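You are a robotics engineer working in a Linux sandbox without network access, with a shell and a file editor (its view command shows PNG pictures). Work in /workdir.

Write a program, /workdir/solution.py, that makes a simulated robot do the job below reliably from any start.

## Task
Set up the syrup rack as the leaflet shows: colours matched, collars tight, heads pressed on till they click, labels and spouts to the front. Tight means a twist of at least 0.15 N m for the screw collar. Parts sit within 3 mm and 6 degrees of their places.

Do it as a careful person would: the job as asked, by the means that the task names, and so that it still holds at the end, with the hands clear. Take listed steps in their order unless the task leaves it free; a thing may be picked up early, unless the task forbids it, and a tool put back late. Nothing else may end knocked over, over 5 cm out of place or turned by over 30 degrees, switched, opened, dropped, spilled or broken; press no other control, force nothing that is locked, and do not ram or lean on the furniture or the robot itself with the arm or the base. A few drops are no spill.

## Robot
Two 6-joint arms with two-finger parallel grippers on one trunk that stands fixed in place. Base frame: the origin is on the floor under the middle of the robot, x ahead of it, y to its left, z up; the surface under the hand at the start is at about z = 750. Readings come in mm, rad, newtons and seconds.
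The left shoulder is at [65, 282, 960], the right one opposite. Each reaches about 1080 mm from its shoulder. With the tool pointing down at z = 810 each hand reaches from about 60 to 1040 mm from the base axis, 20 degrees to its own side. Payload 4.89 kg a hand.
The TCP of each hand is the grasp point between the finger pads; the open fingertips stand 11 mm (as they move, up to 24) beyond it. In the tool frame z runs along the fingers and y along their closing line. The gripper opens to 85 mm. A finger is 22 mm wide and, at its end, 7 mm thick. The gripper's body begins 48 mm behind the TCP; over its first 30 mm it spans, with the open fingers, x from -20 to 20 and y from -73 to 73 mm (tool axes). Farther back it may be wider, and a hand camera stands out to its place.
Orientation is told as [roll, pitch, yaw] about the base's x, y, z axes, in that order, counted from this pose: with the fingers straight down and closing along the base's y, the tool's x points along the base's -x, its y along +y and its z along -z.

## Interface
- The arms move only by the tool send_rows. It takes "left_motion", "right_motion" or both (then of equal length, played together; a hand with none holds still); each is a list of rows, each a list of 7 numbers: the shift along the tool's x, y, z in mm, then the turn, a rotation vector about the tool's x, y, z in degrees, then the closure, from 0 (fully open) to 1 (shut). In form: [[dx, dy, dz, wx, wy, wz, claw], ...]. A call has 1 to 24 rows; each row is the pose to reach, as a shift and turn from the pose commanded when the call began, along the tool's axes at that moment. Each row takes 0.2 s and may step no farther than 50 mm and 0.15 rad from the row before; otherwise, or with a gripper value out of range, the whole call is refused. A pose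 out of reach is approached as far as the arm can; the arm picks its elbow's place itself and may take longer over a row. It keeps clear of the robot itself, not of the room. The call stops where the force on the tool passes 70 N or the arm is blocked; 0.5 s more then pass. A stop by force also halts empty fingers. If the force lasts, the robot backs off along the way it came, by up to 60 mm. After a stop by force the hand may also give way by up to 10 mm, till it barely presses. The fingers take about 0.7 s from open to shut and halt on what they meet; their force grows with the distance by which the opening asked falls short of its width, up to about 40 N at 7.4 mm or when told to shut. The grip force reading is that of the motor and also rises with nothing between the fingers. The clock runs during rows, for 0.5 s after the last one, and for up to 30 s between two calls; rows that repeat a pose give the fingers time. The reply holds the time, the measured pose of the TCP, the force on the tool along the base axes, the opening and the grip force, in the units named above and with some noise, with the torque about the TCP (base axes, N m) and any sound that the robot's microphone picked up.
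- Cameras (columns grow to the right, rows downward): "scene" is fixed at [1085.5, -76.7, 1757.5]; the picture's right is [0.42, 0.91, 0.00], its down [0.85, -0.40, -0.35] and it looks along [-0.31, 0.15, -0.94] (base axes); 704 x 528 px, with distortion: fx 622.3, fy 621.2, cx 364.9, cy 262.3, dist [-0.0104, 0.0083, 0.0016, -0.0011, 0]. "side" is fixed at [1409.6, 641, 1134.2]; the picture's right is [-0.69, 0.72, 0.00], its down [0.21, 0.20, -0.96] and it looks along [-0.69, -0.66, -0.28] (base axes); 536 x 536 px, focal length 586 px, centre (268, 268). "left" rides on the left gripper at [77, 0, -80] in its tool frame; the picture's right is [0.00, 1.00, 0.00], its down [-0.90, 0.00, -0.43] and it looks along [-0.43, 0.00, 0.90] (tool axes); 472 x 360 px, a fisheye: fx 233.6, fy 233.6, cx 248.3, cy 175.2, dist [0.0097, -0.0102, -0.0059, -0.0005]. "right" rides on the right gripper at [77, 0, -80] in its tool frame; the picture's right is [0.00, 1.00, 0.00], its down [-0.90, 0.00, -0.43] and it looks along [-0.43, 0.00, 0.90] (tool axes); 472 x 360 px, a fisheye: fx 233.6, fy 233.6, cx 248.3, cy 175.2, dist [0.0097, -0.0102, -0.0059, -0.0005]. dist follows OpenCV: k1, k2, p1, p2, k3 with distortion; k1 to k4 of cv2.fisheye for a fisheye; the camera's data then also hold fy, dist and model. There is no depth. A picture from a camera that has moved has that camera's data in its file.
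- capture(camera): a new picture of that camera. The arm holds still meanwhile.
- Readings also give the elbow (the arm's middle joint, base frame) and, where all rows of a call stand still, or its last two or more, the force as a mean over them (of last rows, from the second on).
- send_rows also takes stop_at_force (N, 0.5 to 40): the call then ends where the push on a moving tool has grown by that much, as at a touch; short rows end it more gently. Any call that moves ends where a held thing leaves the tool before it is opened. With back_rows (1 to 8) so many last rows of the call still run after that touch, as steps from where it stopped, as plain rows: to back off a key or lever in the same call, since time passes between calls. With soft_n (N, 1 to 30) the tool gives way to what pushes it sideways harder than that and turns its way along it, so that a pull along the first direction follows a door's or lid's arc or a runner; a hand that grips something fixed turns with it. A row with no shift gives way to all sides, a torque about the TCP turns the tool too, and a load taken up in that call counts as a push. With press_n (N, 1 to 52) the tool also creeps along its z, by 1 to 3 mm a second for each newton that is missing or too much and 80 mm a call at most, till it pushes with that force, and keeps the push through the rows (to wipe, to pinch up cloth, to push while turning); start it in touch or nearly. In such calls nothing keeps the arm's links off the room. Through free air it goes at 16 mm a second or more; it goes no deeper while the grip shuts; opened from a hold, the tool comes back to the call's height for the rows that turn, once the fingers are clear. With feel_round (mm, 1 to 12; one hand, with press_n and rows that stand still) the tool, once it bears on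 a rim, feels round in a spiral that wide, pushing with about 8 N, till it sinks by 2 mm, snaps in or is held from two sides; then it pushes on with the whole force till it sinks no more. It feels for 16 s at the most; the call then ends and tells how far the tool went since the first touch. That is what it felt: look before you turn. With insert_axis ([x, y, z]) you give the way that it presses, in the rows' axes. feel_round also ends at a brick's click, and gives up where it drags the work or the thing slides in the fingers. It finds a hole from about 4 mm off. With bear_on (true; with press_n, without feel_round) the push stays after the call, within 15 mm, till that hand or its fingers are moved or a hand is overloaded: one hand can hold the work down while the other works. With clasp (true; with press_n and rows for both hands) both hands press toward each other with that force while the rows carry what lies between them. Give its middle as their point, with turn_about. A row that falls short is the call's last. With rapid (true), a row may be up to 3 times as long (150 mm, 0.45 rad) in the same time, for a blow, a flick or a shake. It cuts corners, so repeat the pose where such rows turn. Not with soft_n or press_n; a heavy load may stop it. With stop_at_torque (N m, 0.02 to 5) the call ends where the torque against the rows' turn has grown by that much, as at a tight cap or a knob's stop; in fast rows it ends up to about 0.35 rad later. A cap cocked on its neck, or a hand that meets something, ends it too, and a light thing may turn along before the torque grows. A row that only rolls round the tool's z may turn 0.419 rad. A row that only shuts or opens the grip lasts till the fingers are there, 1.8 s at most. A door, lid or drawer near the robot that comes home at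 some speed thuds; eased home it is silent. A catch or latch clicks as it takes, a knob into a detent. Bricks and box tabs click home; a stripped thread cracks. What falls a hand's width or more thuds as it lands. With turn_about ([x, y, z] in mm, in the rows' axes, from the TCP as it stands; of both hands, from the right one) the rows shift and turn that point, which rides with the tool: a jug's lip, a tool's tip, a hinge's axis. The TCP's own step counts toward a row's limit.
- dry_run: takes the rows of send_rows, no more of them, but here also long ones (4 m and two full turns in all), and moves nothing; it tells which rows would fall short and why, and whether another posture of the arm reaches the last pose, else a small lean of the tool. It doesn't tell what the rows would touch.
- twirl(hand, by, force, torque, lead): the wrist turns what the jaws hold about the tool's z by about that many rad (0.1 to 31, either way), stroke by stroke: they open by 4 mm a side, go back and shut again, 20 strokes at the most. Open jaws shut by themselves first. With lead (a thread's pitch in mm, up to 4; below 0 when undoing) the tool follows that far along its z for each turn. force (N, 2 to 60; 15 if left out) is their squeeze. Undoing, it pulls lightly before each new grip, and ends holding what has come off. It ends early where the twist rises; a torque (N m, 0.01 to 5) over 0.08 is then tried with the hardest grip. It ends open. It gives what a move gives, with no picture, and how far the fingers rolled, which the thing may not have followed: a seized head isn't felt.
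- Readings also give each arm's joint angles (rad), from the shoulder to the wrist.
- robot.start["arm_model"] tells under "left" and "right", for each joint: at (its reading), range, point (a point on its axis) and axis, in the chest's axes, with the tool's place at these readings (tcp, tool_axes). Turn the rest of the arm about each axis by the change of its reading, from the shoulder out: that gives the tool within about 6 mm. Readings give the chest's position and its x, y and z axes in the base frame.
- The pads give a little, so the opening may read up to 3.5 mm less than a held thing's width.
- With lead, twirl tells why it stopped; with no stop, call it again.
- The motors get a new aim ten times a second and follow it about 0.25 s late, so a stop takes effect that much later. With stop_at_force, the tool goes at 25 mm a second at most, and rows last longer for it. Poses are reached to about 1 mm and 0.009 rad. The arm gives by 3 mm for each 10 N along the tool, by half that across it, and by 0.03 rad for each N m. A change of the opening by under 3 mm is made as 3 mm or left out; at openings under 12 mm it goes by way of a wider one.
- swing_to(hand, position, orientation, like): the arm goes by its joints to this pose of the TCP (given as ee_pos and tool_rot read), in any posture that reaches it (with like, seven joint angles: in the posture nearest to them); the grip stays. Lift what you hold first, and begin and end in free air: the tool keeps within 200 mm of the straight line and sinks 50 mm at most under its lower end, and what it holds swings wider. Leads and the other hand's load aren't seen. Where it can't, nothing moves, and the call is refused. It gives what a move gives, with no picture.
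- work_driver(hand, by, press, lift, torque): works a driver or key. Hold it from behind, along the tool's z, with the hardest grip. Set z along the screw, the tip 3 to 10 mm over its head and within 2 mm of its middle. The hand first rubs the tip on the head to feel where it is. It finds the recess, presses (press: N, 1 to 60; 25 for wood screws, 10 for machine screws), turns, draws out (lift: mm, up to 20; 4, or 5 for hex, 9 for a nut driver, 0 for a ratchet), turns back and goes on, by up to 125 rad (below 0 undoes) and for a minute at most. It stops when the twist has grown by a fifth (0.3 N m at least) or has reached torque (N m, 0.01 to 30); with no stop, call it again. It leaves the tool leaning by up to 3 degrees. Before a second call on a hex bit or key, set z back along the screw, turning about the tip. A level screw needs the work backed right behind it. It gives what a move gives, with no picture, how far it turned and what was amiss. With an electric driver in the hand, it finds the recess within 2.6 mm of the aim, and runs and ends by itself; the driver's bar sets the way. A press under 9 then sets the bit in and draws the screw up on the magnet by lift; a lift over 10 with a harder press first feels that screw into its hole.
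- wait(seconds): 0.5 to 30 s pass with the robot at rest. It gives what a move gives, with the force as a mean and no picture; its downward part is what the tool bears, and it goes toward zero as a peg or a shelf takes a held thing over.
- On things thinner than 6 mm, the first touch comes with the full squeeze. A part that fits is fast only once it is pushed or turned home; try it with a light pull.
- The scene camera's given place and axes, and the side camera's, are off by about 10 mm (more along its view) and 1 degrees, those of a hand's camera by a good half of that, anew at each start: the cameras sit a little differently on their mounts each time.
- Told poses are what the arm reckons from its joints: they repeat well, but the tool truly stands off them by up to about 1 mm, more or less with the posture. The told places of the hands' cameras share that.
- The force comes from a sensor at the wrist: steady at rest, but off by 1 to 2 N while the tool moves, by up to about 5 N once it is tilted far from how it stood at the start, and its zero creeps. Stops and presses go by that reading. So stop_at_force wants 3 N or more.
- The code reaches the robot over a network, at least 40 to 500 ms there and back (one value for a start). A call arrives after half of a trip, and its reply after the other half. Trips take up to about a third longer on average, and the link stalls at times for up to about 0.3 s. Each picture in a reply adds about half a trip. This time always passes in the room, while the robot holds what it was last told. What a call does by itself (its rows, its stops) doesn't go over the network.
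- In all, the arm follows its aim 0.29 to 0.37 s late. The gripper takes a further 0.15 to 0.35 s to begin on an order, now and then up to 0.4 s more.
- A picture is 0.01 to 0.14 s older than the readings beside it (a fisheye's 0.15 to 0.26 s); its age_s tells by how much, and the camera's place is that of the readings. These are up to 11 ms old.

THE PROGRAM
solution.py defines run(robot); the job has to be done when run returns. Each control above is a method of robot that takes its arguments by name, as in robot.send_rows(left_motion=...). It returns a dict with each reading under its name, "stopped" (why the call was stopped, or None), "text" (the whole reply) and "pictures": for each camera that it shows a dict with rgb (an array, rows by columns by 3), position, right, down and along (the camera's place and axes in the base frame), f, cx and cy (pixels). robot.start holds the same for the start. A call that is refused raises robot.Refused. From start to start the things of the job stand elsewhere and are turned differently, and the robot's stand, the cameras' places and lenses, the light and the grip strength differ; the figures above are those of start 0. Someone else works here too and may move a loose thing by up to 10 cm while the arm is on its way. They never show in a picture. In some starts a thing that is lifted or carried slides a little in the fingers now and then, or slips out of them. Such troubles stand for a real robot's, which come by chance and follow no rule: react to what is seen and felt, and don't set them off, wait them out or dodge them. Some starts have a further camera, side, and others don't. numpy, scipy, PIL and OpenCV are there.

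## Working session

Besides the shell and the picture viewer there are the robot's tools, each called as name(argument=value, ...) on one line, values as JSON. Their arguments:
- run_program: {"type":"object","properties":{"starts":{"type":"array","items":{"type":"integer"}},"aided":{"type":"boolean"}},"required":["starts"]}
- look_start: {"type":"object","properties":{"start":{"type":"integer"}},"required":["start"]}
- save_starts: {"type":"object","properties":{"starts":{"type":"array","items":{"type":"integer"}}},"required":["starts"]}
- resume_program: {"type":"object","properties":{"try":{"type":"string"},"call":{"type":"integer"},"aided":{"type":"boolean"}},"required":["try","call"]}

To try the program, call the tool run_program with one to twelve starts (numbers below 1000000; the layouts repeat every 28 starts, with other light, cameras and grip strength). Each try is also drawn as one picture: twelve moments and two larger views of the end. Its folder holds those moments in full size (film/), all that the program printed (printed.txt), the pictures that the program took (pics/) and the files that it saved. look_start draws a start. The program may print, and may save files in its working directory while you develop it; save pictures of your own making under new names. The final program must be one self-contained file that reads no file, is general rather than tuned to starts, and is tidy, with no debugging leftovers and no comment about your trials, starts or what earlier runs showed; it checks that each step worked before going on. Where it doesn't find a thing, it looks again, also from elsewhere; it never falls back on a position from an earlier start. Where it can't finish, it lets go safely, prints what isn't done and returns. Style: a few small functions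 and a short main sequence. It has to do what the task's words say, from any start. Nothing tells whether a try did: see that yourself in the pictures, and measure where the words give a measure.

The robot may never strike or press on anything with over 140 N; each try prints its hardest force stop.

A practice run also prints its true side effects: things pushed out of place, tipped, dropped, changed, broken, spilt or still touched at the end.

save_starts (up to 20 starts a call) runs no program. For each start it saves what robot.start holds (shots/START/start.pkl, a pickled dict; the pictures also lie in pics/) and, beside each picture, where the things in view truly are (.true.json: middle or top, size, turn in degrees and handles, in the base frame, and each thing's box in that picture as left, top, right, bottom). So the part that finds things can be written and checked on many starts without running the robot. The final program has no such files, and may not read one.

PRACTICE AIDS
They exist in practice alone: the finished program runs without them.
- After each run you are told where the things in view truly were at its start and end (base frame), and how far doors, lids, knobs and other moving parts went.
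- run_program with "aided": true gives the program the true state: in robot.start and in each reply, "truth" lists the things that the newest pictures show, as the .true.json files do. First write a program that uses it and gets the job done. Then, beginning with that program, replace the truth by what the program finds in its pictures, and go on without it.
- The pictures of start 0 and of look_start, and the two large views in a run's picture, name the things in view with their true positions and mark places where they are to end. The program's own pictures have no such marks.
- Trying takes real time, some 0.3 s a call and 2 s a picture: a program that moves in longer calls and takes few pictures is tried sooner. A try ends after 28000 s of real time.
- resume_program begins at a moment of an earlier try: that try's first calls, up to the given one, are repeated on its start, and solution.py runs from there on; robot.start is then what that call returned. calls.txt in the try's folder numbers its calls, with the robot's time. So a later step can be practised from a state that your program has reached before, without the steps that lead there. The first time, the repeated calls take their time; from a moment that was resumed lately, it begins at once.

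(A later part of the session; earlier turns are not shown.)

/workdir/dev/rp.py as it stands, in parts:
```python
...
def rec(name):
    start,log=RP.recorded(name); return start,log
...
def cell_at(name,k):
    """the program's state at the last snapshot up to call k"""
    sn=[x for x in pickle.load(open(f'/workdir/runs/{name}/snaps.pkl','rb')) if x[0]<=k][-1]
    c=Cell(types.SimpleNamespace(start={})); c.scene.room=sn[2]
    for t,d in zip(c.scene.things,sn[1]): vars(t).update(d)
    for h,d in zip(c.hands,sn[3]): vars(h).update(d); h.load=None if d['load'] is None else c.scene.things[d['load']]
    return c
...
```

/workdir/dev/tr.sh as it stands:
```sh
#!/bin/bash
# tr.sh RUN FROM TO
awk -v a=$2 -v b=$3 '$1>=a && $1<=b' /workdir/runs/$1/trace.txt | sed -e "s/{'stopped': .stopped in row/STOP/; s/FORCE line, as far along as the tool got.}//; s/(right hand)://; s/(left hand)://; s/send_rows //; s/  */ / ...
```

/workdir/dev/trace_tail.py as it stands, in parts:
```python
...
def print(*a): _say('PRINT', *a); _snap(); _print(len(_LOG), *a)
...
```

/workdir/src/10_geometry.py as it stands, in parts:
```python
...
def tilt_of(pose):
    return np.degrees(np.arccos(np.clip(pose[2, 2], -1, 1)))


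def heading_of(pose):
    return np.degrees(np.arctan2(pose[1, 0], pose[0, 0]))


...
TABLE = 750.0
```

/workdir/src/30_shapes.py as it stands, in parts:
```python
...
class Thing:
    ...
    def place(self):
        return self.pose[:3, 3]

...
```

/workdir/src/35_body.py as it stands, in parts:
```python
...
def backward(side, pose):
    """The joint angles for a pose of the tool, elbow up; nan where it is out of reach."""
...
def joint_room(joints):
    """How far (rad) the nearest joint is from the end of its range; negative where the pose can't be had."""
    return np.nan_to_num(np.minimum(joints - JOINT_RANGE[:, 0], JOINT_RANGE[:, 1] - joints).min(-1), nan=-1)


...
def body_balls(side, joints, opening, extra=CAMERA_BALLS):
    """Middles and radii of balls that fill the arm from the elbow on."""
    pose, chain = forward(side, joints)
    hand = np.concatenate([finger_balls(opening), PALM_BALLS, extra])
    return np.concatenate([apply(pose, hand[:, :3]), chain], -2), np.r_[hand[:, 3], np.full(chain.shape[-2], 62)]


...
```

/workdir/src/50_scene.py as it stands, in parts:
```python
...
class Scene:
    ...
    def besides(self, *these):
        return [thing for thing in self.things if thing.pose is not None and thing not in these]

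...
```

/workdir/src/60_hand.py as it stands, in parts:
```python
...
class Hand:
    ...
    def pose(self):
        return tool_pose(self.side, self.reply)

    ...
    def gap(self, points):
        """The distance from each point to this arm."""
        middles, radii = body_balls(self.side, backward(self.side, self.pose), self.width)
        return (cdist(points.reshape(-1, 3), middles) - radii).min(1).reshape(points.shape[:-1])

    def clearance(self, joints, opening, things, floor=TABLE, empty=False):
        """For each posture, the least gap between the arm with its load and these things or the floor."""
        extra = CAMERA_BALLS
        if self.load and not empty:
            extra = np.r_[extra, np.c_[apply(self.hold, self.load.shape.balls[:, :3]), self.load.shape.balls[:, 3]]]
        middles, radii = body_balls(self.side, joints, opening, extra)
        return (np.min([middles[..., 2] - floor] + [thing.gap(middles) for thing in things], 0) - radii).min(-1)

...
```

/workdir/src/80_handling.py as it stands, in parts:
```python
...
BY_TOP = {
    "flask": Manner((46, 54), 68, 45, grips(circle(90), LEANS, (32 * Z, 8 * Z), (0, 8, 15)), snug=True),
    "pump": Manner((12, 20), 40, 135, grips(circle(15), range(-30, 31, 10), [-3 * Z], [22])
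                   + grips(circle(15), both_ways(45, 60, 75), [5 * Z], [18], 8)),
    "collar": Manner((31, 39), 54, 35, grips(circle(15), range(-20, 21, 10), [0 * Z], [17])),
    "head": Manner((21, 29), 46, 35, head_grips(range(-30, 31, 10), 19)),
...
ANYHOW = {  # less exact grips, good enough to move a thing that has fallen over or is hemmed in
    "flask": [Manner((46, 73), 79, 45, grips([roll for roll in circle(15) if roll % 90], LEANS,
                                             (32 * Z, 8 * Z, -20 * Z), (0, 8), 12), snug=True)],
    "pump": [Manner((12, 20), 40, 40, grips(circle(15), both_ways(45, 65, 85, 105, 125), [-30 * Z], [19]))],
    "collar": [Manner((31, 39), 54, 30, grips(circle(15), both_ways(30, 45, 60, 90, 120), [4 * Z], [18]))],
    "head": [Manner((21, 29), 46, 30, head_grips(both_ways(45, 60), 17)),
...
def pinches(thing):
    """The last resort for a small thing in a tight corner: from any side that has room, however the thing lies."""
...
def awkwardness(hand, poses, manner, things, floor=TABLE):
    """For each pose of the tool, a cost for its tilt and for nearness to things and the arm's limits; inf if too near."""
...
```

```bash
cd /workdir && dev/tr.sh 030_start1120 356 409 200 | grep -v -E "Scene.locate|MOVED" | head -50; echo; dev/tr.sh 030_start1122 123 163 200 | grep -v -E "MOVED (screw|orange|green|cream pump head)" | head -40
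```

```text
356 take cream head -> (812.4 282.4 764.5 h37.9 t16.6) UNSURE err[-22.7 -60.4 -2.5] h90.0 t0
356 PRINT Setback: the cream head slipped out of the fingers.
356 fit_head cream
367 locate board -> (829.7 261.5 756.0 h-0.2 t0.0) 0.82 (830.0 261.6 756.0 h-0.0 t0.0) 
367 adopt board (829.7 261.5 756.0 h-0.2 t0.0) -> (829.7 261.5 756.0 h-0.2 t0.0) 
367 find board -> 0.82 (829.7 261.5 756.0 h-0.2 t0.0) 
367 locate cream head True -> (773.1 320.7 768.5 h-153.1 t0.0) 0.40 (812.4 282.4 764.5 h37.9 t16.6) UNSURE err[ 51.3 -62.4 -4.5] h138.0 t85
367 locate cream head True -> (774.4 321.6 768.5 h-149.4 t0.0) 0.40 (812.4 282.4 764.5 h37.9 t16.6) UNSURE err[ 51.3 -62.4 -4.5] h138.0 t85
378 locate board -> (829.8 261.3 756.0 h-0.2 t0.0) 0.82 (829.7 261.5 756.0 h-0.2 t0.0) 
378 adopt board (829.8 261.3 756.0 h-0.2 t0.0) -> (829.8 261.3 756.0 h-0.2 t0.0) 
378 find board -> 0.82 (829.8 261.3 756.0 h-0.2 t0.0) 
378 locate cream head True -> (774.1 322.3 768.1 h112.3 t88.8) 0.57 (812.4 282.4 764.5 h37.9 t16.6) UNSURE err[ 51.3 -62.4 -4.5] h138.0 t85
378 adopt cream head (774.1 322.3 768.1 h112.3 t88.8) -> (774.1 322.3 768.1 h112.3 t88.8) err[0.6 1.7 0.3] h138.0 t85
378 put_on_head cream head cream
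378 plan cream head -> (774.1 322.3 768.1 h112.3 t88.8) err[0.6 1.7 0.3] h138.0 t85
378 fetch cream head -> (774.1 322.3 768.1 h112.3 t88.8) err[0.6 1.7 0.3] h138.0 t85
378 stand_aside cream head
378 plan cream head -> (774.1 322.3 768.1 h112.3 t88.8) err[0.6 1.7 0.3] h138.0 t85
378 fetch cream head -> (774.1 322.3 768.1 h112.3 t88.8) err[0.6 1.7 0.3] h138.0 t85
378 plan cream head -> (774.1 322.3 768.1 h112.3 t88.8) err[0.6 1.7 0.3] h138.0 t85
378 fetch cream head -> (774.1 322.3 768.1 h112.3 t88.8) err[0.6 1.7 0.3] h138.0 t85
378 plan green head -> left (-0.0 -0.0 22.0 h-118.0 t180.0) (770.0 510.0 762.5 h0.0 t0.0) (829.2 261.3 768.5 h88.6 t0.0) err[-0.8 0.9 0.5] h90.0 t0
380 confirm [green head+0] -> 0.80 (830.0 261.1 768.5 h89.3 t0.0) err[-0. 1. 0.5] h90.0 t0
386 fetch green head -> left (829.2 260.7 803.9 h89.6 t0.3) err[-0.8 0.6 35.9] h90.0 t0
386 set_down left (770.0 510.0 762.5 h0.0 t0.0)
390 lower left (770.0 510.0 762.5 h0.0 t0.0) 30 14 -> 1.00 (770.2 509.9 763.5 h0.1 t0.3) err[-73.8 235.9 -4.5] h90.0 t0
392 take cream head -> (774.1 322.3 768.1 h112.3 t88.8) err[0.6 1.7 0.3] h138.0 t85
392 PRINT Setback: the cream head has to be taken anew.
392 fit_head cream
392 put_on_head cream head cream
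392 plan cream head -> (774.1 322.3 768.1 h112.3 t88.8) err[0.6 1.7 0.3] h138.0 t85
392 fetch cream head -> (774.1 322.3 768.1 h112.3 t88.8) err[0.6 1.7 0.3] h138.0 t85
392 stand_aside cream head
392 plan cream head -> (774.1 322.3 768.1 h112.3 t88.8) err[0.6 1.7 0.3] h138.0 t85
392 fetch cream head -> (774.1 322.3 768.1 h112.3 t88.8) err[0.6 1.7 0.3] h138.0 t85
392 plan cream head -> (774.1 322.3 768.1 h112.3 t88.8) err[0.6 1.7 0.3] h138.0 t85
392 fetch cream head -> (774.1 322.3 768.1 h112.3 t88.8) err[0.6 1.7 0.3] h138.0 t85
392 plan cream head -> left (-16.3 -3.3 -6.1 h50.9 t65.5) (620.0 310.0 762.1 h-157.7 t88.8) (774.1 322.3 768.1 h112.3 t88.8) err[0.6 1.7 0.3] h138.0 t85
395 confirm [cream head+0] -> 0.49 (774.1 322.3 768.1 h112.3 t88.8) err[0.6 1.7 0.3] h139.0 t85
401 fetch cream head -> left (774.2 322.8 792.5 h111.9 t88.9) err[ 0.7 2.2 24.8] h139.0 t85
401 set_down left (620.0 310.0 762.1 h-157.7 t88.8)
407 lower left (620.0 310.0 762.1 h-157.7 t88.8) 30 14 -> -1.35 (617.6 309.5 760.7 h-160.3 t89.2) err[-165.8 -28. -7.2] h139.0 t85
409 take cream head -> (620.0 310.0 762.1 h-157.7 t88.8) UNSURE err[-163.4 -27.5 -5.7] h139.0 t85
409 PRINT Setback: the cream head has to be taken anew.
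409 fit_head cream

123 take cream pump -> (708.1 257.8 878.0 h101.1 t0.6) UNSURE err[ 63.1 -102.7 -10. ] h90.0 t0
123 PRINT Setback: the cream pump slipped out of the fingers.
123 insert_pump cream
133 locate board -> (731.1 360.9 756.0 h0.0 t0.0) 0.81 (730.8 360.5 756.0 h-0.1 t0.0) 
133 adopt board (731.1 360.9 756.0 h0.0 t0.0) -> (731.1 360.9 756.0 h0.0 t0.0) 
133 find board -> 0.81 (731.1 360.9 756.0 h0.0 t0.0) 
133 locate cream pump True -> (736.6 266.2 764.5 h49.9 t83.7) 0.41 (708.1 257.8 878.0 h101.1 t0.6) UNSURE err[33.1 81.3 70. ] h147.0 t85
133 locate cream pump True -> (650.4 136.8 763.5 h-46.6 t84.9) 0.73 (708.1 257.8 878.0 h101.1 t0.6) UNSURE err[33.1 81.3 70. ] h147.0 t85
145 locate board -> (731.1 361.0 756.0 h-0.0 t0.0) 0.78 (731.1 360.9 756.0 h0.0 t0.0) 
145 adopt board (731.1 361.0 756.0 h-0.0 t0.0) -> (731.1 361.0 756.0 h-0.0 t0.0) 
145 find board -> 0.78 (731.1 361.0 756.0 h-0.0 t0.0) 
145 locate cream pump True -> (650.2 136.9 764.3 h162.9 t84.9) 0.74 (708.1 257.8 878.0 h101.1 t0.6) UNSURE err[33.1 81.3 70. ] h147.0 t85
145 adopt cream pump (650.2 136.9 764.3 h162.9 t84.9) -> (650.2 136.9 764.3 h162.9 t84.9) err[0.9 1.3 0. ] h147.0 t85
145 plan cream pump -> (650.2 136.9 764.3 h162.9 t84.9) err[0.9 1.3 0. ] h147.0 t85
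145 fetch cream pump -> (650.2 136.9 764.3 h162.9 t84.9) err[0.9 1.3 0. ] h147.0 t85
145 stand_aside cream pump
145 plan cream pump -> (650.2 136.9 764.3 h162.9 t84.9) err[0.9 1.3 0. ] h147.0 t85
145 fetch cream pump -> (650.2 136.9 764.3 h162.9 t84.9) err[0.9 1.3 0. ] h147.0 t85
145 plan cream pump -> right (-16.2 -9.6 2.3 h-65.9 t97.0) (770.0 -240.0 763.7 h-47.1 t84.9) (650.2 136.9 764.3 h162.9 t84.9) err[0.9 1.3 0. ] h147.0 t85
150 confirm [cream pump+0] -> 0.76 (650.2 136.9 764.3 h162.9 t84.9) err[0.9 1.3 0. ] h147.0 t85
155 !! MOVED cream pump [675. 176. 760.] -> [658. 184. 760.] yaw 147.0 167.0 tilt 85 85 in tool [31.5 33.9 25.1] [43.3 20.1 20.8]
155 !! MOVED wide draining board [730. 360. 814.] -> [730. 377. 814.] yaw 90.0 88.0 tilt 0 0
156 fetch cream pump -> right (650.1 137.0 789.6 h163.0 t84.9) err[ 0.7 1.4 25.3] h147.0 t85
156 set_down right (770.0 -240.0 763.7 h-47.1 t84.9)
161 lower right (770.0 -240.0 763.7 h-47.1 t84.9) 30 14 -> 0.41 (770.2 -239.3 764.1 h-47.1 t84.8) err[ 52.8 -437.3 -0.2] h147.0 t85
163 take cream pump -> (770.0 -240.0 763.7 h-47.1 t84.9) UNSURE err[ 52.6 -438.1 -0.5] h147.0 t85
163 PRINT Setback: the cream pump has to be taken anew.
163 insert_pump cream
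```

```bash
cd /workdir && cat > /tmp/d.py <<'E'
exec(open('/workdir/dev/rp.py').read())
for run,call,kind,col in [('1102',393,'collars','green'),('1105',452,'collars','green'),('1109',756,'heads','green'),('1122',1876,'heads','cream'),('1120',393,'heads','cream')]:
    c=cell_at('030_start'+run,call); sc=c.scene; th=getattr(sc,kind)[col]
    print(run,th,th.place.round(),'tilt %d'%tilt_of(th.pose),'leaflet',sc.leaflet.place.round(),'board',sc.board.place.round(),'rack',sc.rack.place.round(),round(heading_of(sc.rack.pose)))
    for m in [BY_TOP[th.kind],*ANYHOW[th.kind],*pinches(th)]:
        out=[]
        for h in c.hands:
            P=th.pose@m.grips; J=backward(h.side,P); ok=joint_room(J)>0
            if not ok.any(): out.append('-'); continue
            things=sc.besides(th)+[th]*m.snug
            g=h.clearance(J[ok],m.opening,things,TABLE,True); k=g.argmax()
            M,R=body_balls(h.side,J[ok][k],m.opening)
            w=min([(float((t.gap(M)-R).min()),str(t),int((t.gap(M)-R).argmin())) for t in things]+[(float((M[:,2]-R).min()-TABLE),'floor',0)])
            out.append('best %.1f %s ball %d/%d usable %d'%(*w,len(R),np.isfinite(awkwardness(h,P,m,things)).sum()))
        print('   ',m.opening,out)
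E
python3 /tmp/d.py 2>&1 | cut -c1-220
```

```text
1102 collar [693. 208. 762.] tilt 110 leaflet [592.  98. 881.] board [829. 360. 756.] rack [734.  60. 768.] 90
    54 ['-', '-']
    54 ['best -16.1 leaflet ball 72/74 usable 0', 'best -8.9 board ball 16/74 usable 0']
    42 ['best -1.8 green flask ball 61/74 usable 0', 'best -0.8 leaflet ball 35/74 usable 0']
    66 ['best -3.7 green flask ball 62/74 usable 0', 'best -4.0 leaflet ball 30/74 usable 0']
1105 collar [668. 130. 760.] tilt 79 leaflet [483. -19. 881.] board [729. 262. 756.] rack [730.  28. 768.] 162
    54 ['-', '-']
    54 ['best -16.9 green flask ball 49/74 usable 0', 'best -5.7 board ball 1/74 usable 0']
    42 ['best -1.7 floor ball 0/74 usable 0', 'best -0.4 floor ball 0/74 usable 0']
    66 ['best -1.2 floor ball 0/74 usable 0', 'best -1.2 floor ball 0/74 usable 0']
1109 green head [603. 128. 764.] tilt 176 leaflet [512. -51. 881.] board [783. 208. 756.] rack [739. -24. 768.] -154
    46 ['-', 'best -271.8 floor ball 0/74 usable 0']
    46 ['-', 'best -169.8 floor ball 0/74 usable 0']
    40 ['best -140.2 floor ball 0/74 usable 0', 'best -56.5 floor ball 0/74 usable 0']
    64 ['best -24.7 floor ball 0/74 usable 0', 'best -17.6 board ball 63/74 usable 0']
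    38 ['best 2.8 board ball 49/74 usable 0', 'best 2.8 board ball 19/74 usable 0']
    42 ['best 0.7 floor ball 0/74 usable 0', 'best 0.7 floor ball 0/74 usable 0']
    66 ['best 1.1 floor ball 0/74 usable 2', 'best 1.1 floor ball 0/74 usable 2']
1122 cream head [523.  98. 757.] tilt 99 leaflet [462. 101. 881.] board [730. 378. 756.] rack [686.  82. 768.] -151
    46 ['best -60.3 rack ball 53/74 usable 0', 'best -52.6 floor ball 0/74 usable 0']
    46 ['best -34.2 floor ball 0/74 usable 0', 'best -34.2 floor ball 0/74 usable 0']
    40 ['best -13.5 leaflet ball 22/74 usable 0', 'best -11.8 leaflet ball 43/74 usable 0']
    64 ['best -4.7 leaflet ball 11/74 usable 0', 'best -4.7 leaflet ball 11/74 usable 0']
    38 ['best -6.5 floor ball 0/74 usable 0', 'best -6.5 floor ball 0/74 usable 0']
    42 ['best -4.1 leaflet ball 37/74 usable 0', 'best -4.1 leaflet ball 37/74 usable 0']
    66 ['best -3.6 leaflet ball 27/74 usable 0', 'best -3.6 leaflet ball 27/74 usable 0']
1120 cream head [774. 322. 768.] tilt 88 leaflet [568.  -6. 881.] board [830. 261. 756.] rack [765. -30. 768.] -127
    46 ['best -95.3 floor ball 0/74 usable 0', 'best -54.5 floor ball 0/74 usable 0']
    46 ['best -63.8 rack ball 69/74 usable 0', 'best -10.0 board ball 21/74 usable 0']
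    40 ['-', 'best -4.0 board ball 61/74 usable 0']
    64 ['best -55.3 leaflet ball 67/74 usable 0', 'best -1.7 board ball 62/74 usable 0']
    38 ['-', 'best 2.4 board ball 10/74 usable 0']
    42 ['best -45.5 leaflet ball 66/74 usable 0', 'best 4.8 cream head ball 0/74 usable 6']
    66 ['best -45.5 leaflet ball 66/74 usable 0', 'best 9.3 board ball 35/74 usable 8']
```

```bash
cd /workdir && for s in 1104 1105 1108 1109 1110 1112 1116 1120 1121; do echo "== $s"; grep -E ' set_down |did not get|does not go' runs/030_start$s/trace.txt | sed -e 's/  */ /g; s/PRINT Setback: //; s/set_down //; s/\.[0-9]//g' | cut -c1-60 | tr '\n' ';' | cut -c1-620; echo; done; dev/tr.sh 030_start1122 193 245 150 | head -24
```

```text
== 1104
 51 right (595 -490 818 h60 t0); 79 right (795 -340 818 h30 t0);1197 left (791 337 767 h57 t178);1223 left (791 337 768 h-133 t92);1251 left (790 337 767 h60 t0);1311 left (791 338 768 h-83 t95);1338 the fingers did not get the green head.;1356 left (791 337 768 h-158 t92);1385 left (791 337 767 h-90 t0);

== 1105
429 left (720 510 762 h0 t0);445 left (545 510 762 h0 t0);585 left (798 337 769 h116 t173);611 left (798 337 768 h-127 t89);658 left (797 337 768 h97 t94);687 left (798 337 768 h60 t0);

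== 1108
254 the fingers did not get the collar.;353 left (770 460 762 h-22 t92);384 the fingers did not get the cream head.;404 left (795 435 762 h0 t0);

== 1109
364 left (745 460 767 h138 t89);389 left (745 460 760 h120 t0);553 left (770 435 764 h-170 t13);579 the fingers did not get the cream head.;601 left (770 435 762 h-167 t89);629 left (770 435 762 h-90 t0);

== 1110
136 left (695 -115 762 h-134 t95);549 the fingers did not get the cream head.;596 left (770 485 762 h150 t0);669 the fingers did not get the orange head.;691 left (795 435 762 h60 t0);905 left (795 435 762 h0 t0);912 the green head does not go into its place.;

== 1112
370 left (695 460 760 h150 t0);506 right (695 -415 761 h98 t75);538 right (695 -415 762 h30 t0);590 the fingers did not get the green head.;678 left (545 335 762 h149 t88);706 left (769 233 769 h28 t98);732 left (769 233 769 h93 t97);760 left (769 233 768 h60 t0);

== 1116
892 left (770 435 763 h36 t62);1002 the fingers did not get the cream head.;1020 the fingers did not get the cream head.;1036 the fingers did not get the cream head.;1056 the fingers did not get the cream head.;1072 the fingers did not get the cream head.;1091 the fingers did not get the cream head.;1107 the fingers did not get the cream head.;1128 the fingers did not get the cream head.;1241 the fingers did not get the green head.;1340 the fingers did not get the green head.;1359 left (570 485 762 h90 t0);1383 left (570 485 762 h67 t89);1412 left (570 485 762 h-30 t0);

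== 1120
 49 left (620 310 818 h150 t0);386 left (770 510 762 h0 t0);401 left (620 310 762 h-157 t88);427 the fingers did not get the cream head.;445 left (620 335 761 h16 t75);474 left (620 335 761 h76 t78);503 left (620 335 761 h167 t80);532 left (620 335 762 h-90 t0);

== 1121
313 left (770 435 762 h-90 t0);

193 confirm [orange pump+0] -> (645.9 432.9 888.0 h22.8 t0.0) UNSURE err[ -0.1 -18.1 -0. ] h90.0 t0
193 fetch orange pump -> (645.9 432.9 888.0 h22.8 t0.0) UNSURE err[ -0.1 -18.1 -0. ] h90.0 t0
193 take orange pump -> (645.9 432.9 888.0 h22.8 t0.0) UNSURE err[ -0.1 -18.1 -0. ] h90.0 t0
193 PRINT Setback: the orange pump is not where it was.
193 insert_pump orange
203 locate board -> (702.1 -79.9 756.0 h2.0 t0.0) 0.14 (702.3 -79.3 756.0 h1.6 t0.0) UNSURE 
203 find board -> 0.14 (702.3 -79.3 756.0 h1.6 t0.0) UNSURE 
203 locate orange pump True -> (631.2 487.8 756.8 h-102.7 t88.0) 0.32 (645.9 432.9 888.0 h22.8 t0.0) UNSURE err[ -0.1 -18.1 -0. ] h90.0 t0
203 locate orange pump True -> (738.2 301.2 755.3 h12.2 t91.1) 0.19 (645.9 432.9 888.0 h22.8 t0.0) UNSURE err[ -0.1 -18.1 -0. ] h90.0 t0
218 locate orange pump True -> (527.4 -146.8 753.9 h48.6 t91.6) 0.31 (645.9 432.9 888.0 h22.8 t0.0) UNSURE err[ -0.1 -18.1 -0. ] h90.0 t0
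234 locate orange pump True -> (534.1 -157.8 764.0 h-141.6 t84.9) 0.31 (645.9 432.9 888.0 h22.8 t0.0) UNSURE err[ -0.1 -18.1 -0. ] h90.0 t0
245 locate board -> (702.8 -79.2 756.0 h1.4 t0.0) 0.23 (702.3 -79.3 756.0 h1.6 t0.0) UNSURE 
245 find board -> 0.23 (702.3 -79.3 756.0 h1.6 t0.0) UNSURE 
245 locate orange pump True -> (529.2 -160.1 759.6 h-173.9 t87.3) 0.23 (645.9 432.9 888.0 h22.8 t0.0) UNSURE err[ -0.1 -18.1 -0. ] h90.0 t0
245 locate orange pump True -> (727.9 310.6 771.5 h-144.8 t82.8) 0.19 (645.9 432.9 888.0 h22.8 t0.0) UNSURE err[ -0.1 -18.1 -0. ] h90.0 t0
245 PRINT Setback: the orange pump is nowhere to be seen.
245 insert_pump orange
```

```bash
cd /workdir && grep -E "MOVED screw" runs/030_start1102/trace.txt | tail -2 | tr -s ' ' | cut -c1-150; dev/tr.sh 030_start1102 357 405 150 | grep -E "adopt collar|locate collar|set_down" ; grep -E "MOVED screw" runs/030_start1105/trace.txt | tail -3 | tr -s ' '| cut -c1-150;  dev/tr.sh 030_start1105 410 475 150 | grep -E "adopt collar"; echo; dev/tr.sh 030_start1116 778 1021 170 | grep -E "MOVED|adopt cream|adopt board|set_down|PRINT|confirm|plan .* (left|right)" | cut -c1-170 | head -30;  dev/tr.sh 030_start1116 120 190 150 | grep -E "MOVED|adopt|locate orange|confirm"; python3 - <<'E'
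exec(open('/workdir/dev/rp.py').read())
s,log=rec('030_start1120')
for k in range(396,403):
    n,a,r=log[k-1]; print(k,n,r.get('left_ee_pos'),r.get('left_tool_rot'),r.get('left_wrist_force'),r.get('left_gripper_width'),str(r.get('stopped'))[:30])
E
```

```text
355 !! MOVED screw collar2 [735. -12. 892.] -> [734. 59. 892.] yaw -17.0 -29.0 tilt 0 0
355 !! MOVED screw collar0 [806. 271. 952.] -> [735. -12. 892.] yaw 99.0 -17.0 tilt 10 0 in tool [-0.7 0.2 17.5] [ 187.6 -222.4 78.4]
366 locate collar True -> (853.8 288.7 766.0 h2.4 t0.0) 0.21 (805.3 270.5 762.6 h9.5 t9.3) UNSURE err[109.3 62.5 2.6] h175.0 t180
366 locate collar True -> (694.8 209.4 760.4 h25.9 t83.9) 0.64 (805.3 270.5 762.6 h9.5 t9.3) UNSURE err[109.3 62.5 2.6] h175.0 t180
378 locate collar True -> (693.5 208.2 762.3 h-165.3 t110.6) 0.72 (805.3 270.5 762.6 h9.5 t9.3) UNSURE err[109.3 62.5 2.6] h175.0 t180
378 adopt collar (693.5 208.2 762.3 h-165.3 t110.6) -> (693.5 208.2 762.3 h-165.3 t110.6) err[-2.5 0.2 2.3] h175.0 t180
386 set_down left (770.0 585.0 762.5 h0.0 t0.0)
405 locate collar True -> (693.6 208.8 761.3 h143.2 t106.6) 0.69 (693.5 208.2 762.3 h-165.3 t110.6) UNSURE err[-2.5 0.2 2.3] h175.0 t180
405 adopt collar (693.6 208.8 761.3 h143.2 t106.6) -> (693.6 208.8 761.3 h143.2 t106.6) err[-2.4 0.8 1.3] h175.0 t180
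408 !! MOVED screw collar2 [730. 26. 892.] -> [665. 127. 760.] yaw 106.0 140.0 tilt 0 180
408 !! MOVED screw collar0 [720. 117. 956.] -> [730. 26. 892.] yaw -10.0 106.0 tilt 5 0 in tool [ 0.5 0.2 18.1] [ 50. -69.3 90.2]
419 adopt collar (667.7 130.0 760.4 h-0.3 t79.7) -> (667.7 130.0 760.4 h-0.3 t79.7) err[2.7 3. 0.4] h140.0 t180
462 adopt collar (665.2 129.5 758.5 h-73.7 t87.8) -> (665.2 129.5 758.5 h-73.7 t87.8) err[ 0.2 2.5 -1.5] h140.0 t180
473 adopt collar (665.3 129.3 758.2 h-70.4 t87.8) -> (665.3 129.3 758.2 h-70.4 t87.8) err[ 0.3 2.3 -1.8] h140.0 t180

781 !! MOVED cream pump head [795. 230. 970.] -> [700. 274. 768.] yaw 122.0 127.0 tilt 4 180 in tool [11.5 6.4 21. ] [ 36.7 -112.3 213.3]
781 !! MOVED green pump head [794. 214. 768.] -> [785. 212. 766.] yaw -100.0 -103.0 tilt 0 21
782 PRINT Setback: the cream head slipped out of the fingers.
791 adopt board (781.0 211.8 756.0 h-0.1 t0.0) -> (781.0 211.8 756.0 h-0.1 t0.0) 
803 adopt board (781.1 211.8 756.0 h-0.1 t0.0) -> (781.1 211.8 756.0 h-0.1 t0.0) 
828 adopt board (780.5 211.9 755.9 h-0.0 t0.0) -> (780.5 211.9 755.9 h-0.0 t0.0) 
854 adopt board (780.4 211.9 755.9 h-0.0 t0.0) -> (780.4 211.9 755.9 h-0.0 t0.0) 
866 adopt board (780.5 211.8 755.9 h0.0 t0.0) -> (780.5 211.8 755.9 h0.0 t0.0) 
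878 adopt board (780.4 211.8 755.8 h-0.0 t0.0) -> (780.4 211.8 755.8 h-0.0 t0.0) 
878 adopt cream head (802.5 107.7 763.0 h-23.8 t62.5) -> (802.5 107.7 763.0 h-23.8 t62.5) err[ 92.7 -175.8 -8.1] h127.0 t180
878 plan collar -> left (-0.0 -0.0 17.0 h-150.0 t180.0) (770.0 435.0 760.0 h0.0 t0.0) (864.4 139.5 766.0 h3.1 t0.0) err[-26.6 -4.5 -0. ] h68.0 t0
883 confirm [collar+0] -> (864.4 139.5 766.0 h3.1 t0.0) UNSURE err[-26.6 -4.5 -0. ] h68.0 t0
883 PRINT Setback: the collar is not where it was.
883 plan cream head -> left (-16.6 -1.2 10.8 h95.4 t117.5) (770.0 435.0 763.6 h36.2 t62.5) (802.5 107.7 763.0 h-23.8 t62.5) err[ 92.7 -175.8 -8.1] h127.0 t180
886 confirm [cream head+0] -> 0.42 (802.5 107.7 763.0 h-23.8 t62.5) err[ 92.7 -175.8 -8.1] h127.0 t180
891 !! MOVED orange pump [812. 101. 765.] -> [801. 111. 765.] yaw -15.0 -28.0 tilt 84 84 in tool [ 1.7 12.6 16.9] [ 8.6 -0.6 16.9]
891 !! MOVED orange pump head [818. 184. 768.] -> [815. 186. 768.] yaw -103.0 -99.0 tilt 180 179 in tool [83.5 -2.7 13.8] [84.7 -6.1 13.9]
892 set_down left (770.0 435.0 763.6 h36.2 t62.5)
899 PRINT Setback: the cream head has to be taken anew.
909 adopt board (780.5 211.5 755.8 h0.0 t0.0) -> (780.5 211.5 755.8 h0.0 t0.0) 
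920 adopt board (780.6 211.4 755.8 h0.1 t0.0) -> (780.6 211.4 755.8 h0.1 t0.0) 
945 adopt board (780.4 211.7 755.8 h-0.0 t0.0) -> (780.4 211.7 755.8 h-0.0 t0.0) 
971 adopt board (780.2 211.6 755.8 h-0.0 t0.0) -> (780.2 211.6 755.8 h-0.0 t0.0) 
982 adopt board (780.2 211.6 755.8 h-0.1 t0.0) -> (780.2 211.6 755.8 h-0.1 t0.0) 
993 adopt board (780.2 211.6 755.7 h-0.1 t0.0) -> (780.2 211.6 755.7 h-0.1 t0.0) 
993 adopt cream head (753.6 444.2 761.0 h52.6 t61.5) -> (753.6 444.2 761.0 h52.6 t61.5) err[ 61.2 158.8 -9.7] h127.0 t180
993 plan cream head -> left (-13.1 -11.0 17.4 h167.0 t135.0) (770.0 435.0 762.5 h0.0 t0.0) (753.6 444.2 761.0 h52.6 t61.5) err[ 61.2 158.8 -9.7] h127.0 t180
998 confirm [cream head+0] -> 0.39 (753.6 444.2 761.0 h52.6 t61.5) err[ 61.2 158.8 -9.7] h127.0 t180
1002 PRINT Setback: the fingers did not get the cream head.
1012 adopt board (780.4 211.3 755.7 h-0.0 t0.0) -> (780.4 211.3 755.7 h-0.0 t0.0) 
122 confirm [cream flask+1] -> 0.57 (800.3 2.6 905.5 h-17.5 t0.0) err[ 0.3 2.6 -0.5] h82.0 t0
125 confirm [orange pump+0] -> (694.9 283.7 888.0 h12.7 t0.0) UNSURE err[-1.1 1.7 -0. ] h90.0 t0
136 adopt board (780.4 211.8 756.0 h0.0 t0.0) -> (780.4 211.8 756.0 h0.0 t0.0) 
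136 locate orange pump True -> (695.4 283.0 888.0 h17.9 t0.0) 0.50 (694.9 283.7 888.0 h12.7 t0.0) UNSURE err[-1.1 1.7 -0. ] h90.0 t0
136 adopt orange pump (695.4 283.0 888.0 h17.9 t0.0) -> (695.4 283.0 888.0 h17.9 t0.0) err[-0.6 1. -0. ] h90.0 t0
138 confirm [orange pump+0] -> 0.13 (695.4 283.0 888.0 h17.9 t0.0) err[-0.6 1. -0. ] h90.0 t0
148 !! MOVED orange pump [ 737. 53. 1028.] -> [812. 101. 765.] yaw -52.0 -15.0 tilt 5 84 in tool [ 0.9 0. 66.3] [ -0.2 107.1 322.5]
148 !! MOVED screw collar0 [865. 138. 766.] -> [891. 144. 766.] yaw 90.0 68.0 tilt 0 0
148 !! MOVED orange pump head [805. 140. 768.] -> [818. 184. 768.] yaw 111.0 -103.0 tilt 0 180
158 adopt board (780.8 212.0 756.0 h-0.1 t0.0) -> (780.8 212.0 756.0 h-0.1 t0.0) 
158 locate orange pump True -> (741.1 54.6 885.1 h-124.3 t2.4) 0.05 (738.8 56.0 877.7 h-124.1 t4.9) UNSURE err[-74.4 -48.9 64.9] h-15.0 t84
158 locate orange pump True -> (696.5 279.8 888.0 h-5.1 t0.0) 0.24 (738.8 56.0 877.7 h-124.1 t4.9) UNSURE err[-74.4 -48.9 64.9] h-15.0 t84
173 locate orange pump True -> (694.3 279.3 888.0 h0.6 t0.0) 0.15 (738.8 56.0 877.7 h-124.1 t4.9) UNSURE err[-74.4 -48.9 64.9] h-15.0 t84
189 locate orange pump True -> (691.1 282.5 888.0 h5.6 t0.0) 0.18 (738.8 56.0 877.7 h-124.1 t4.9) UNSURE err[-74.4 -48.9 64.9] h-15.0 t84
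396 send_rows [809.0, 317.1, 836.7] [-0.005, -0.523, 2.885] [1.5, 1.5, 2.6] 66.0 None
397 send_rows [780.2, 324.4, 783.9] [0.005, -0.523, 2.88] [2.0, 0.6, 3.1] 66.0 None
398 send_rows [780.0, 324.2, 785.0] [-0.005, -0.523, 2.877] [1.4, 1.4, 2.7] 66.0 None
399 send_rows [780.4, 324.5, 784.0] [0.006, -0.524, 2.88] [1.9, 0.9, 3.0] 66.0 None
400 send_rows [780.5, 322.8, 784.6] [0.0, -0.522, 2.883] [2.3, -1.9, 3.3] 30.3 None
401 send_rows [780.2, 325.1, 809.0] [0.0, -0.522, 2.881] [1.7, 0.9, 2.5] 30.3 None
402 send_rows [751.6, 302.5, 986.5] [0.374, 0.23, 1.312] [2.2, 1.2, 2.2] 30.3 None
```

```bash
cd /workdir; ls; wc -l src/*.py solution.py backups/final_v7.py; diff -r backups/src_v7 src
```

```text
backups
cache
dev
pics
runs
shots
solution.py
src
start0
view
    74 src/10_geometry.py
    89 src/20_camera.py
   144 src/30_shapes.py
    87 src/35_body.py
    74 src/40_calibration.py
   197 src/45_finding.py
   130 src/50_scene.py
   151 src/60_hand.py
   166 src/70_looking.py
   145 src/80_handling.py
   157 src/85_moves.py
   285 src/90_job.py
  1823 solution.py
  1677 backups/final_v7.py
  5199 total
diff -r backups/src_v7/30_shapes.py src/30_shapes.py
107a108
>         self.stuck_in = []  # poses from which it could not be brought to its place
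114a116,119
> 
>     @property
>     def attitude(self):
>         return shift(*-self.place) @ self.pose
diff -r backups/src_v7/35_body.py src/35_body.py
7c7,8
< JOINT_RANGE = np.array([(-2.8, 2.8), (-1.5, 1.85), (0.16, 2.7), (-1.05, 4.6), (0.4, 2.75), (-2.95, 2.95)])
---
> # The first joint is kept from swinging across to where the other hand waits.
> JOINT_RANGE = np.array([(-2.8, 0.9), (-1.5, 1.85), (0.16, 2.7), (-1.05, 4.6), (0.4, 2.75), (-2.95, 2.95)])
diff -r backups/src_v7/60_hand.py src/60_hand.py
112c112
<         for slope, joints in zip(SLOPES, backward(self.side, ways)):
---
>         for slope, way, joints in zip(SLOPES, ways, backward(self.side, ways)):
119a120,121
>                 if self.load:  # it is best not carried along the table's front edge
>                     cost += max(way[first, 0, 3] - self.scene.rack.place[0] - 40, 0) / 25
diff -r backups/src_v7/80_handling.py src/80_handling.py
16c16
<     def __init__(self, widths, opening, lift, ways, low=False):
---
>     def __init__(self, widths, opening, lift, ways, low=False, snug=False):
18c18
<         self.low = low  # the fingertips have to skim the ground
---
>         self.low, self.snug = low, snug  # the fingertips have to skim the ground; the thing itself may be in their way
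34c34
<     "flask": Manner((46, 54), 68, 45, grips(circle(90), LEANS, (32 * Z, 8 * Z), (0, 8, 15))),
---
>     "flask": Manner((46, 54), 68, 45, grips(circle(90), LEANS, (32 * Z, 8 * Z), (0, 8, 15)), snug=True),
43c43
<                                              (32 * Z, 8 * Z, -20 * Z), (0, 8), 12))],
---
>                                              (32 * Z, 8 * Z, -20 * Z), (0, 8), 12), snug=True)],
53a54,63
> def pinches(thing):
>     """The last resort for a small thing in a tight corner: from any side that has room, however the thing lies."""
>     points = apply(thing.pose, np.array([0 * Z, thing.shape.edges[:, 0].mean(0)])) - thing.place
>     level = inv(thing.pose) @ shift(*thing.place)
>     ways = [(level @ shift(*point[:2]) @ turn(Z, roll) @ turn(Y, lean) @ turn(X, side) @ DOWN @ shift(z=-19), abs(side) / 5)
>             for point, roll, lean, side in itertools.product(points, circle(15), [0, *both_ways(8, 16, 30, 45, 60)],
>                                                              [0, *both_ways(10, 20)])]
>     return [Manner((12, opening - 3), opening, 25, ways, snug=True) for opening in (42, 66)]
> 
> 
70,71c80
<     flask = thing.kind == "flask"
<     others, floor, best, least = cell.scene.besides(thing), TABLE + 7 * flask, None, np.inf
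---
>     others, floor, best, least = cell.scene.besides(thing), TABLE + 7 * (thing.kind == "flask"), None, np.inf
75c84
<         at_start = manner.costs + awkwardness(hand, poses, manner, others + [thing] * flask, floor) + 10 * failures
---
>         at_start = manner.costs + awkwardness(hand, poses, manner, others + [thing] * manner.snug, floor) + 10 * failures
99c108
<     return [np.eye(4)] * (thing.kind != "pump") + [shift(*-thing.place) @ thing.pose @ turn(Y, lean) for lean in leans]
---
>     return [np.eye(4)] * (thing.kind != "pump") + [thing.attitude @ turn(Y, lean) for lean in leans]
103c112
<     """Poses in which the thing could wait on the bare table or the board, with their costs."""
---
>     """Poses in which the thing could wait on the bare table or the board, with costs; best turned as it has not yet been."""
116c125,127
<     return [shift(*spots[k]) @ rest for k in chosen for rest in rests], np.repeat(list(chosen.values()), len(rests))
---
>     as_before = sum(((rests * pose)[:, :3, :3].sum((1, 2)) > 2.3 for pose in thing.stuck_in), np.zeros(len(rests)))
>     costs = np.add.outer(list(chosen.values()), 6 * as_before)
>     return [shift(*spots[k]) @ rest for k in chosen for rest in rests], costs.ravel()
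diff -r backups/src_v7/85_moves.py src/85_moves.py
60,66c60,69
<     loose = [other for other in cell.scene.things if other.kind in ANYHOW and other.sure and not other.home
<              and length(other.place - thing.place) < 200]
<     for each in sorted(loose, key=lambda other: length(other.place - thing.place)):
<         for attitude in attitudes(each):
<             hand = fetch(cell, each, *free_spots(cell.scene, each, attitude), [BY_TOP[each.kind], *ANYHOW[each.kind]])
<             if hand:
<                 return set_down(hand, hand.goal)
---
>     thing.stuck_in.append(thing.pose)
>     options = [(length(each.place - thing.place), each, attitude, [BY_TOP[each.kind], *ANYHOW[each.kind]])
>                for each in cell.scene.things if each.kind in ANYHOW and each.sure and not each.home
>                for attitude in attitudes(each)]
>     if thing.kind in SMALL:
>         options.append((90, thing, thing.attitude, pinches(thing)))
>     for distance, each, attitude, manners in sorted(options, key=lambda option: option[0]):
>         hand = distance < 200 and fetch(cell, each, *free_spots(cell.scene, each, attitude), manners)
>         if hand:
>             return set_down(hand, hand.goal)
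```

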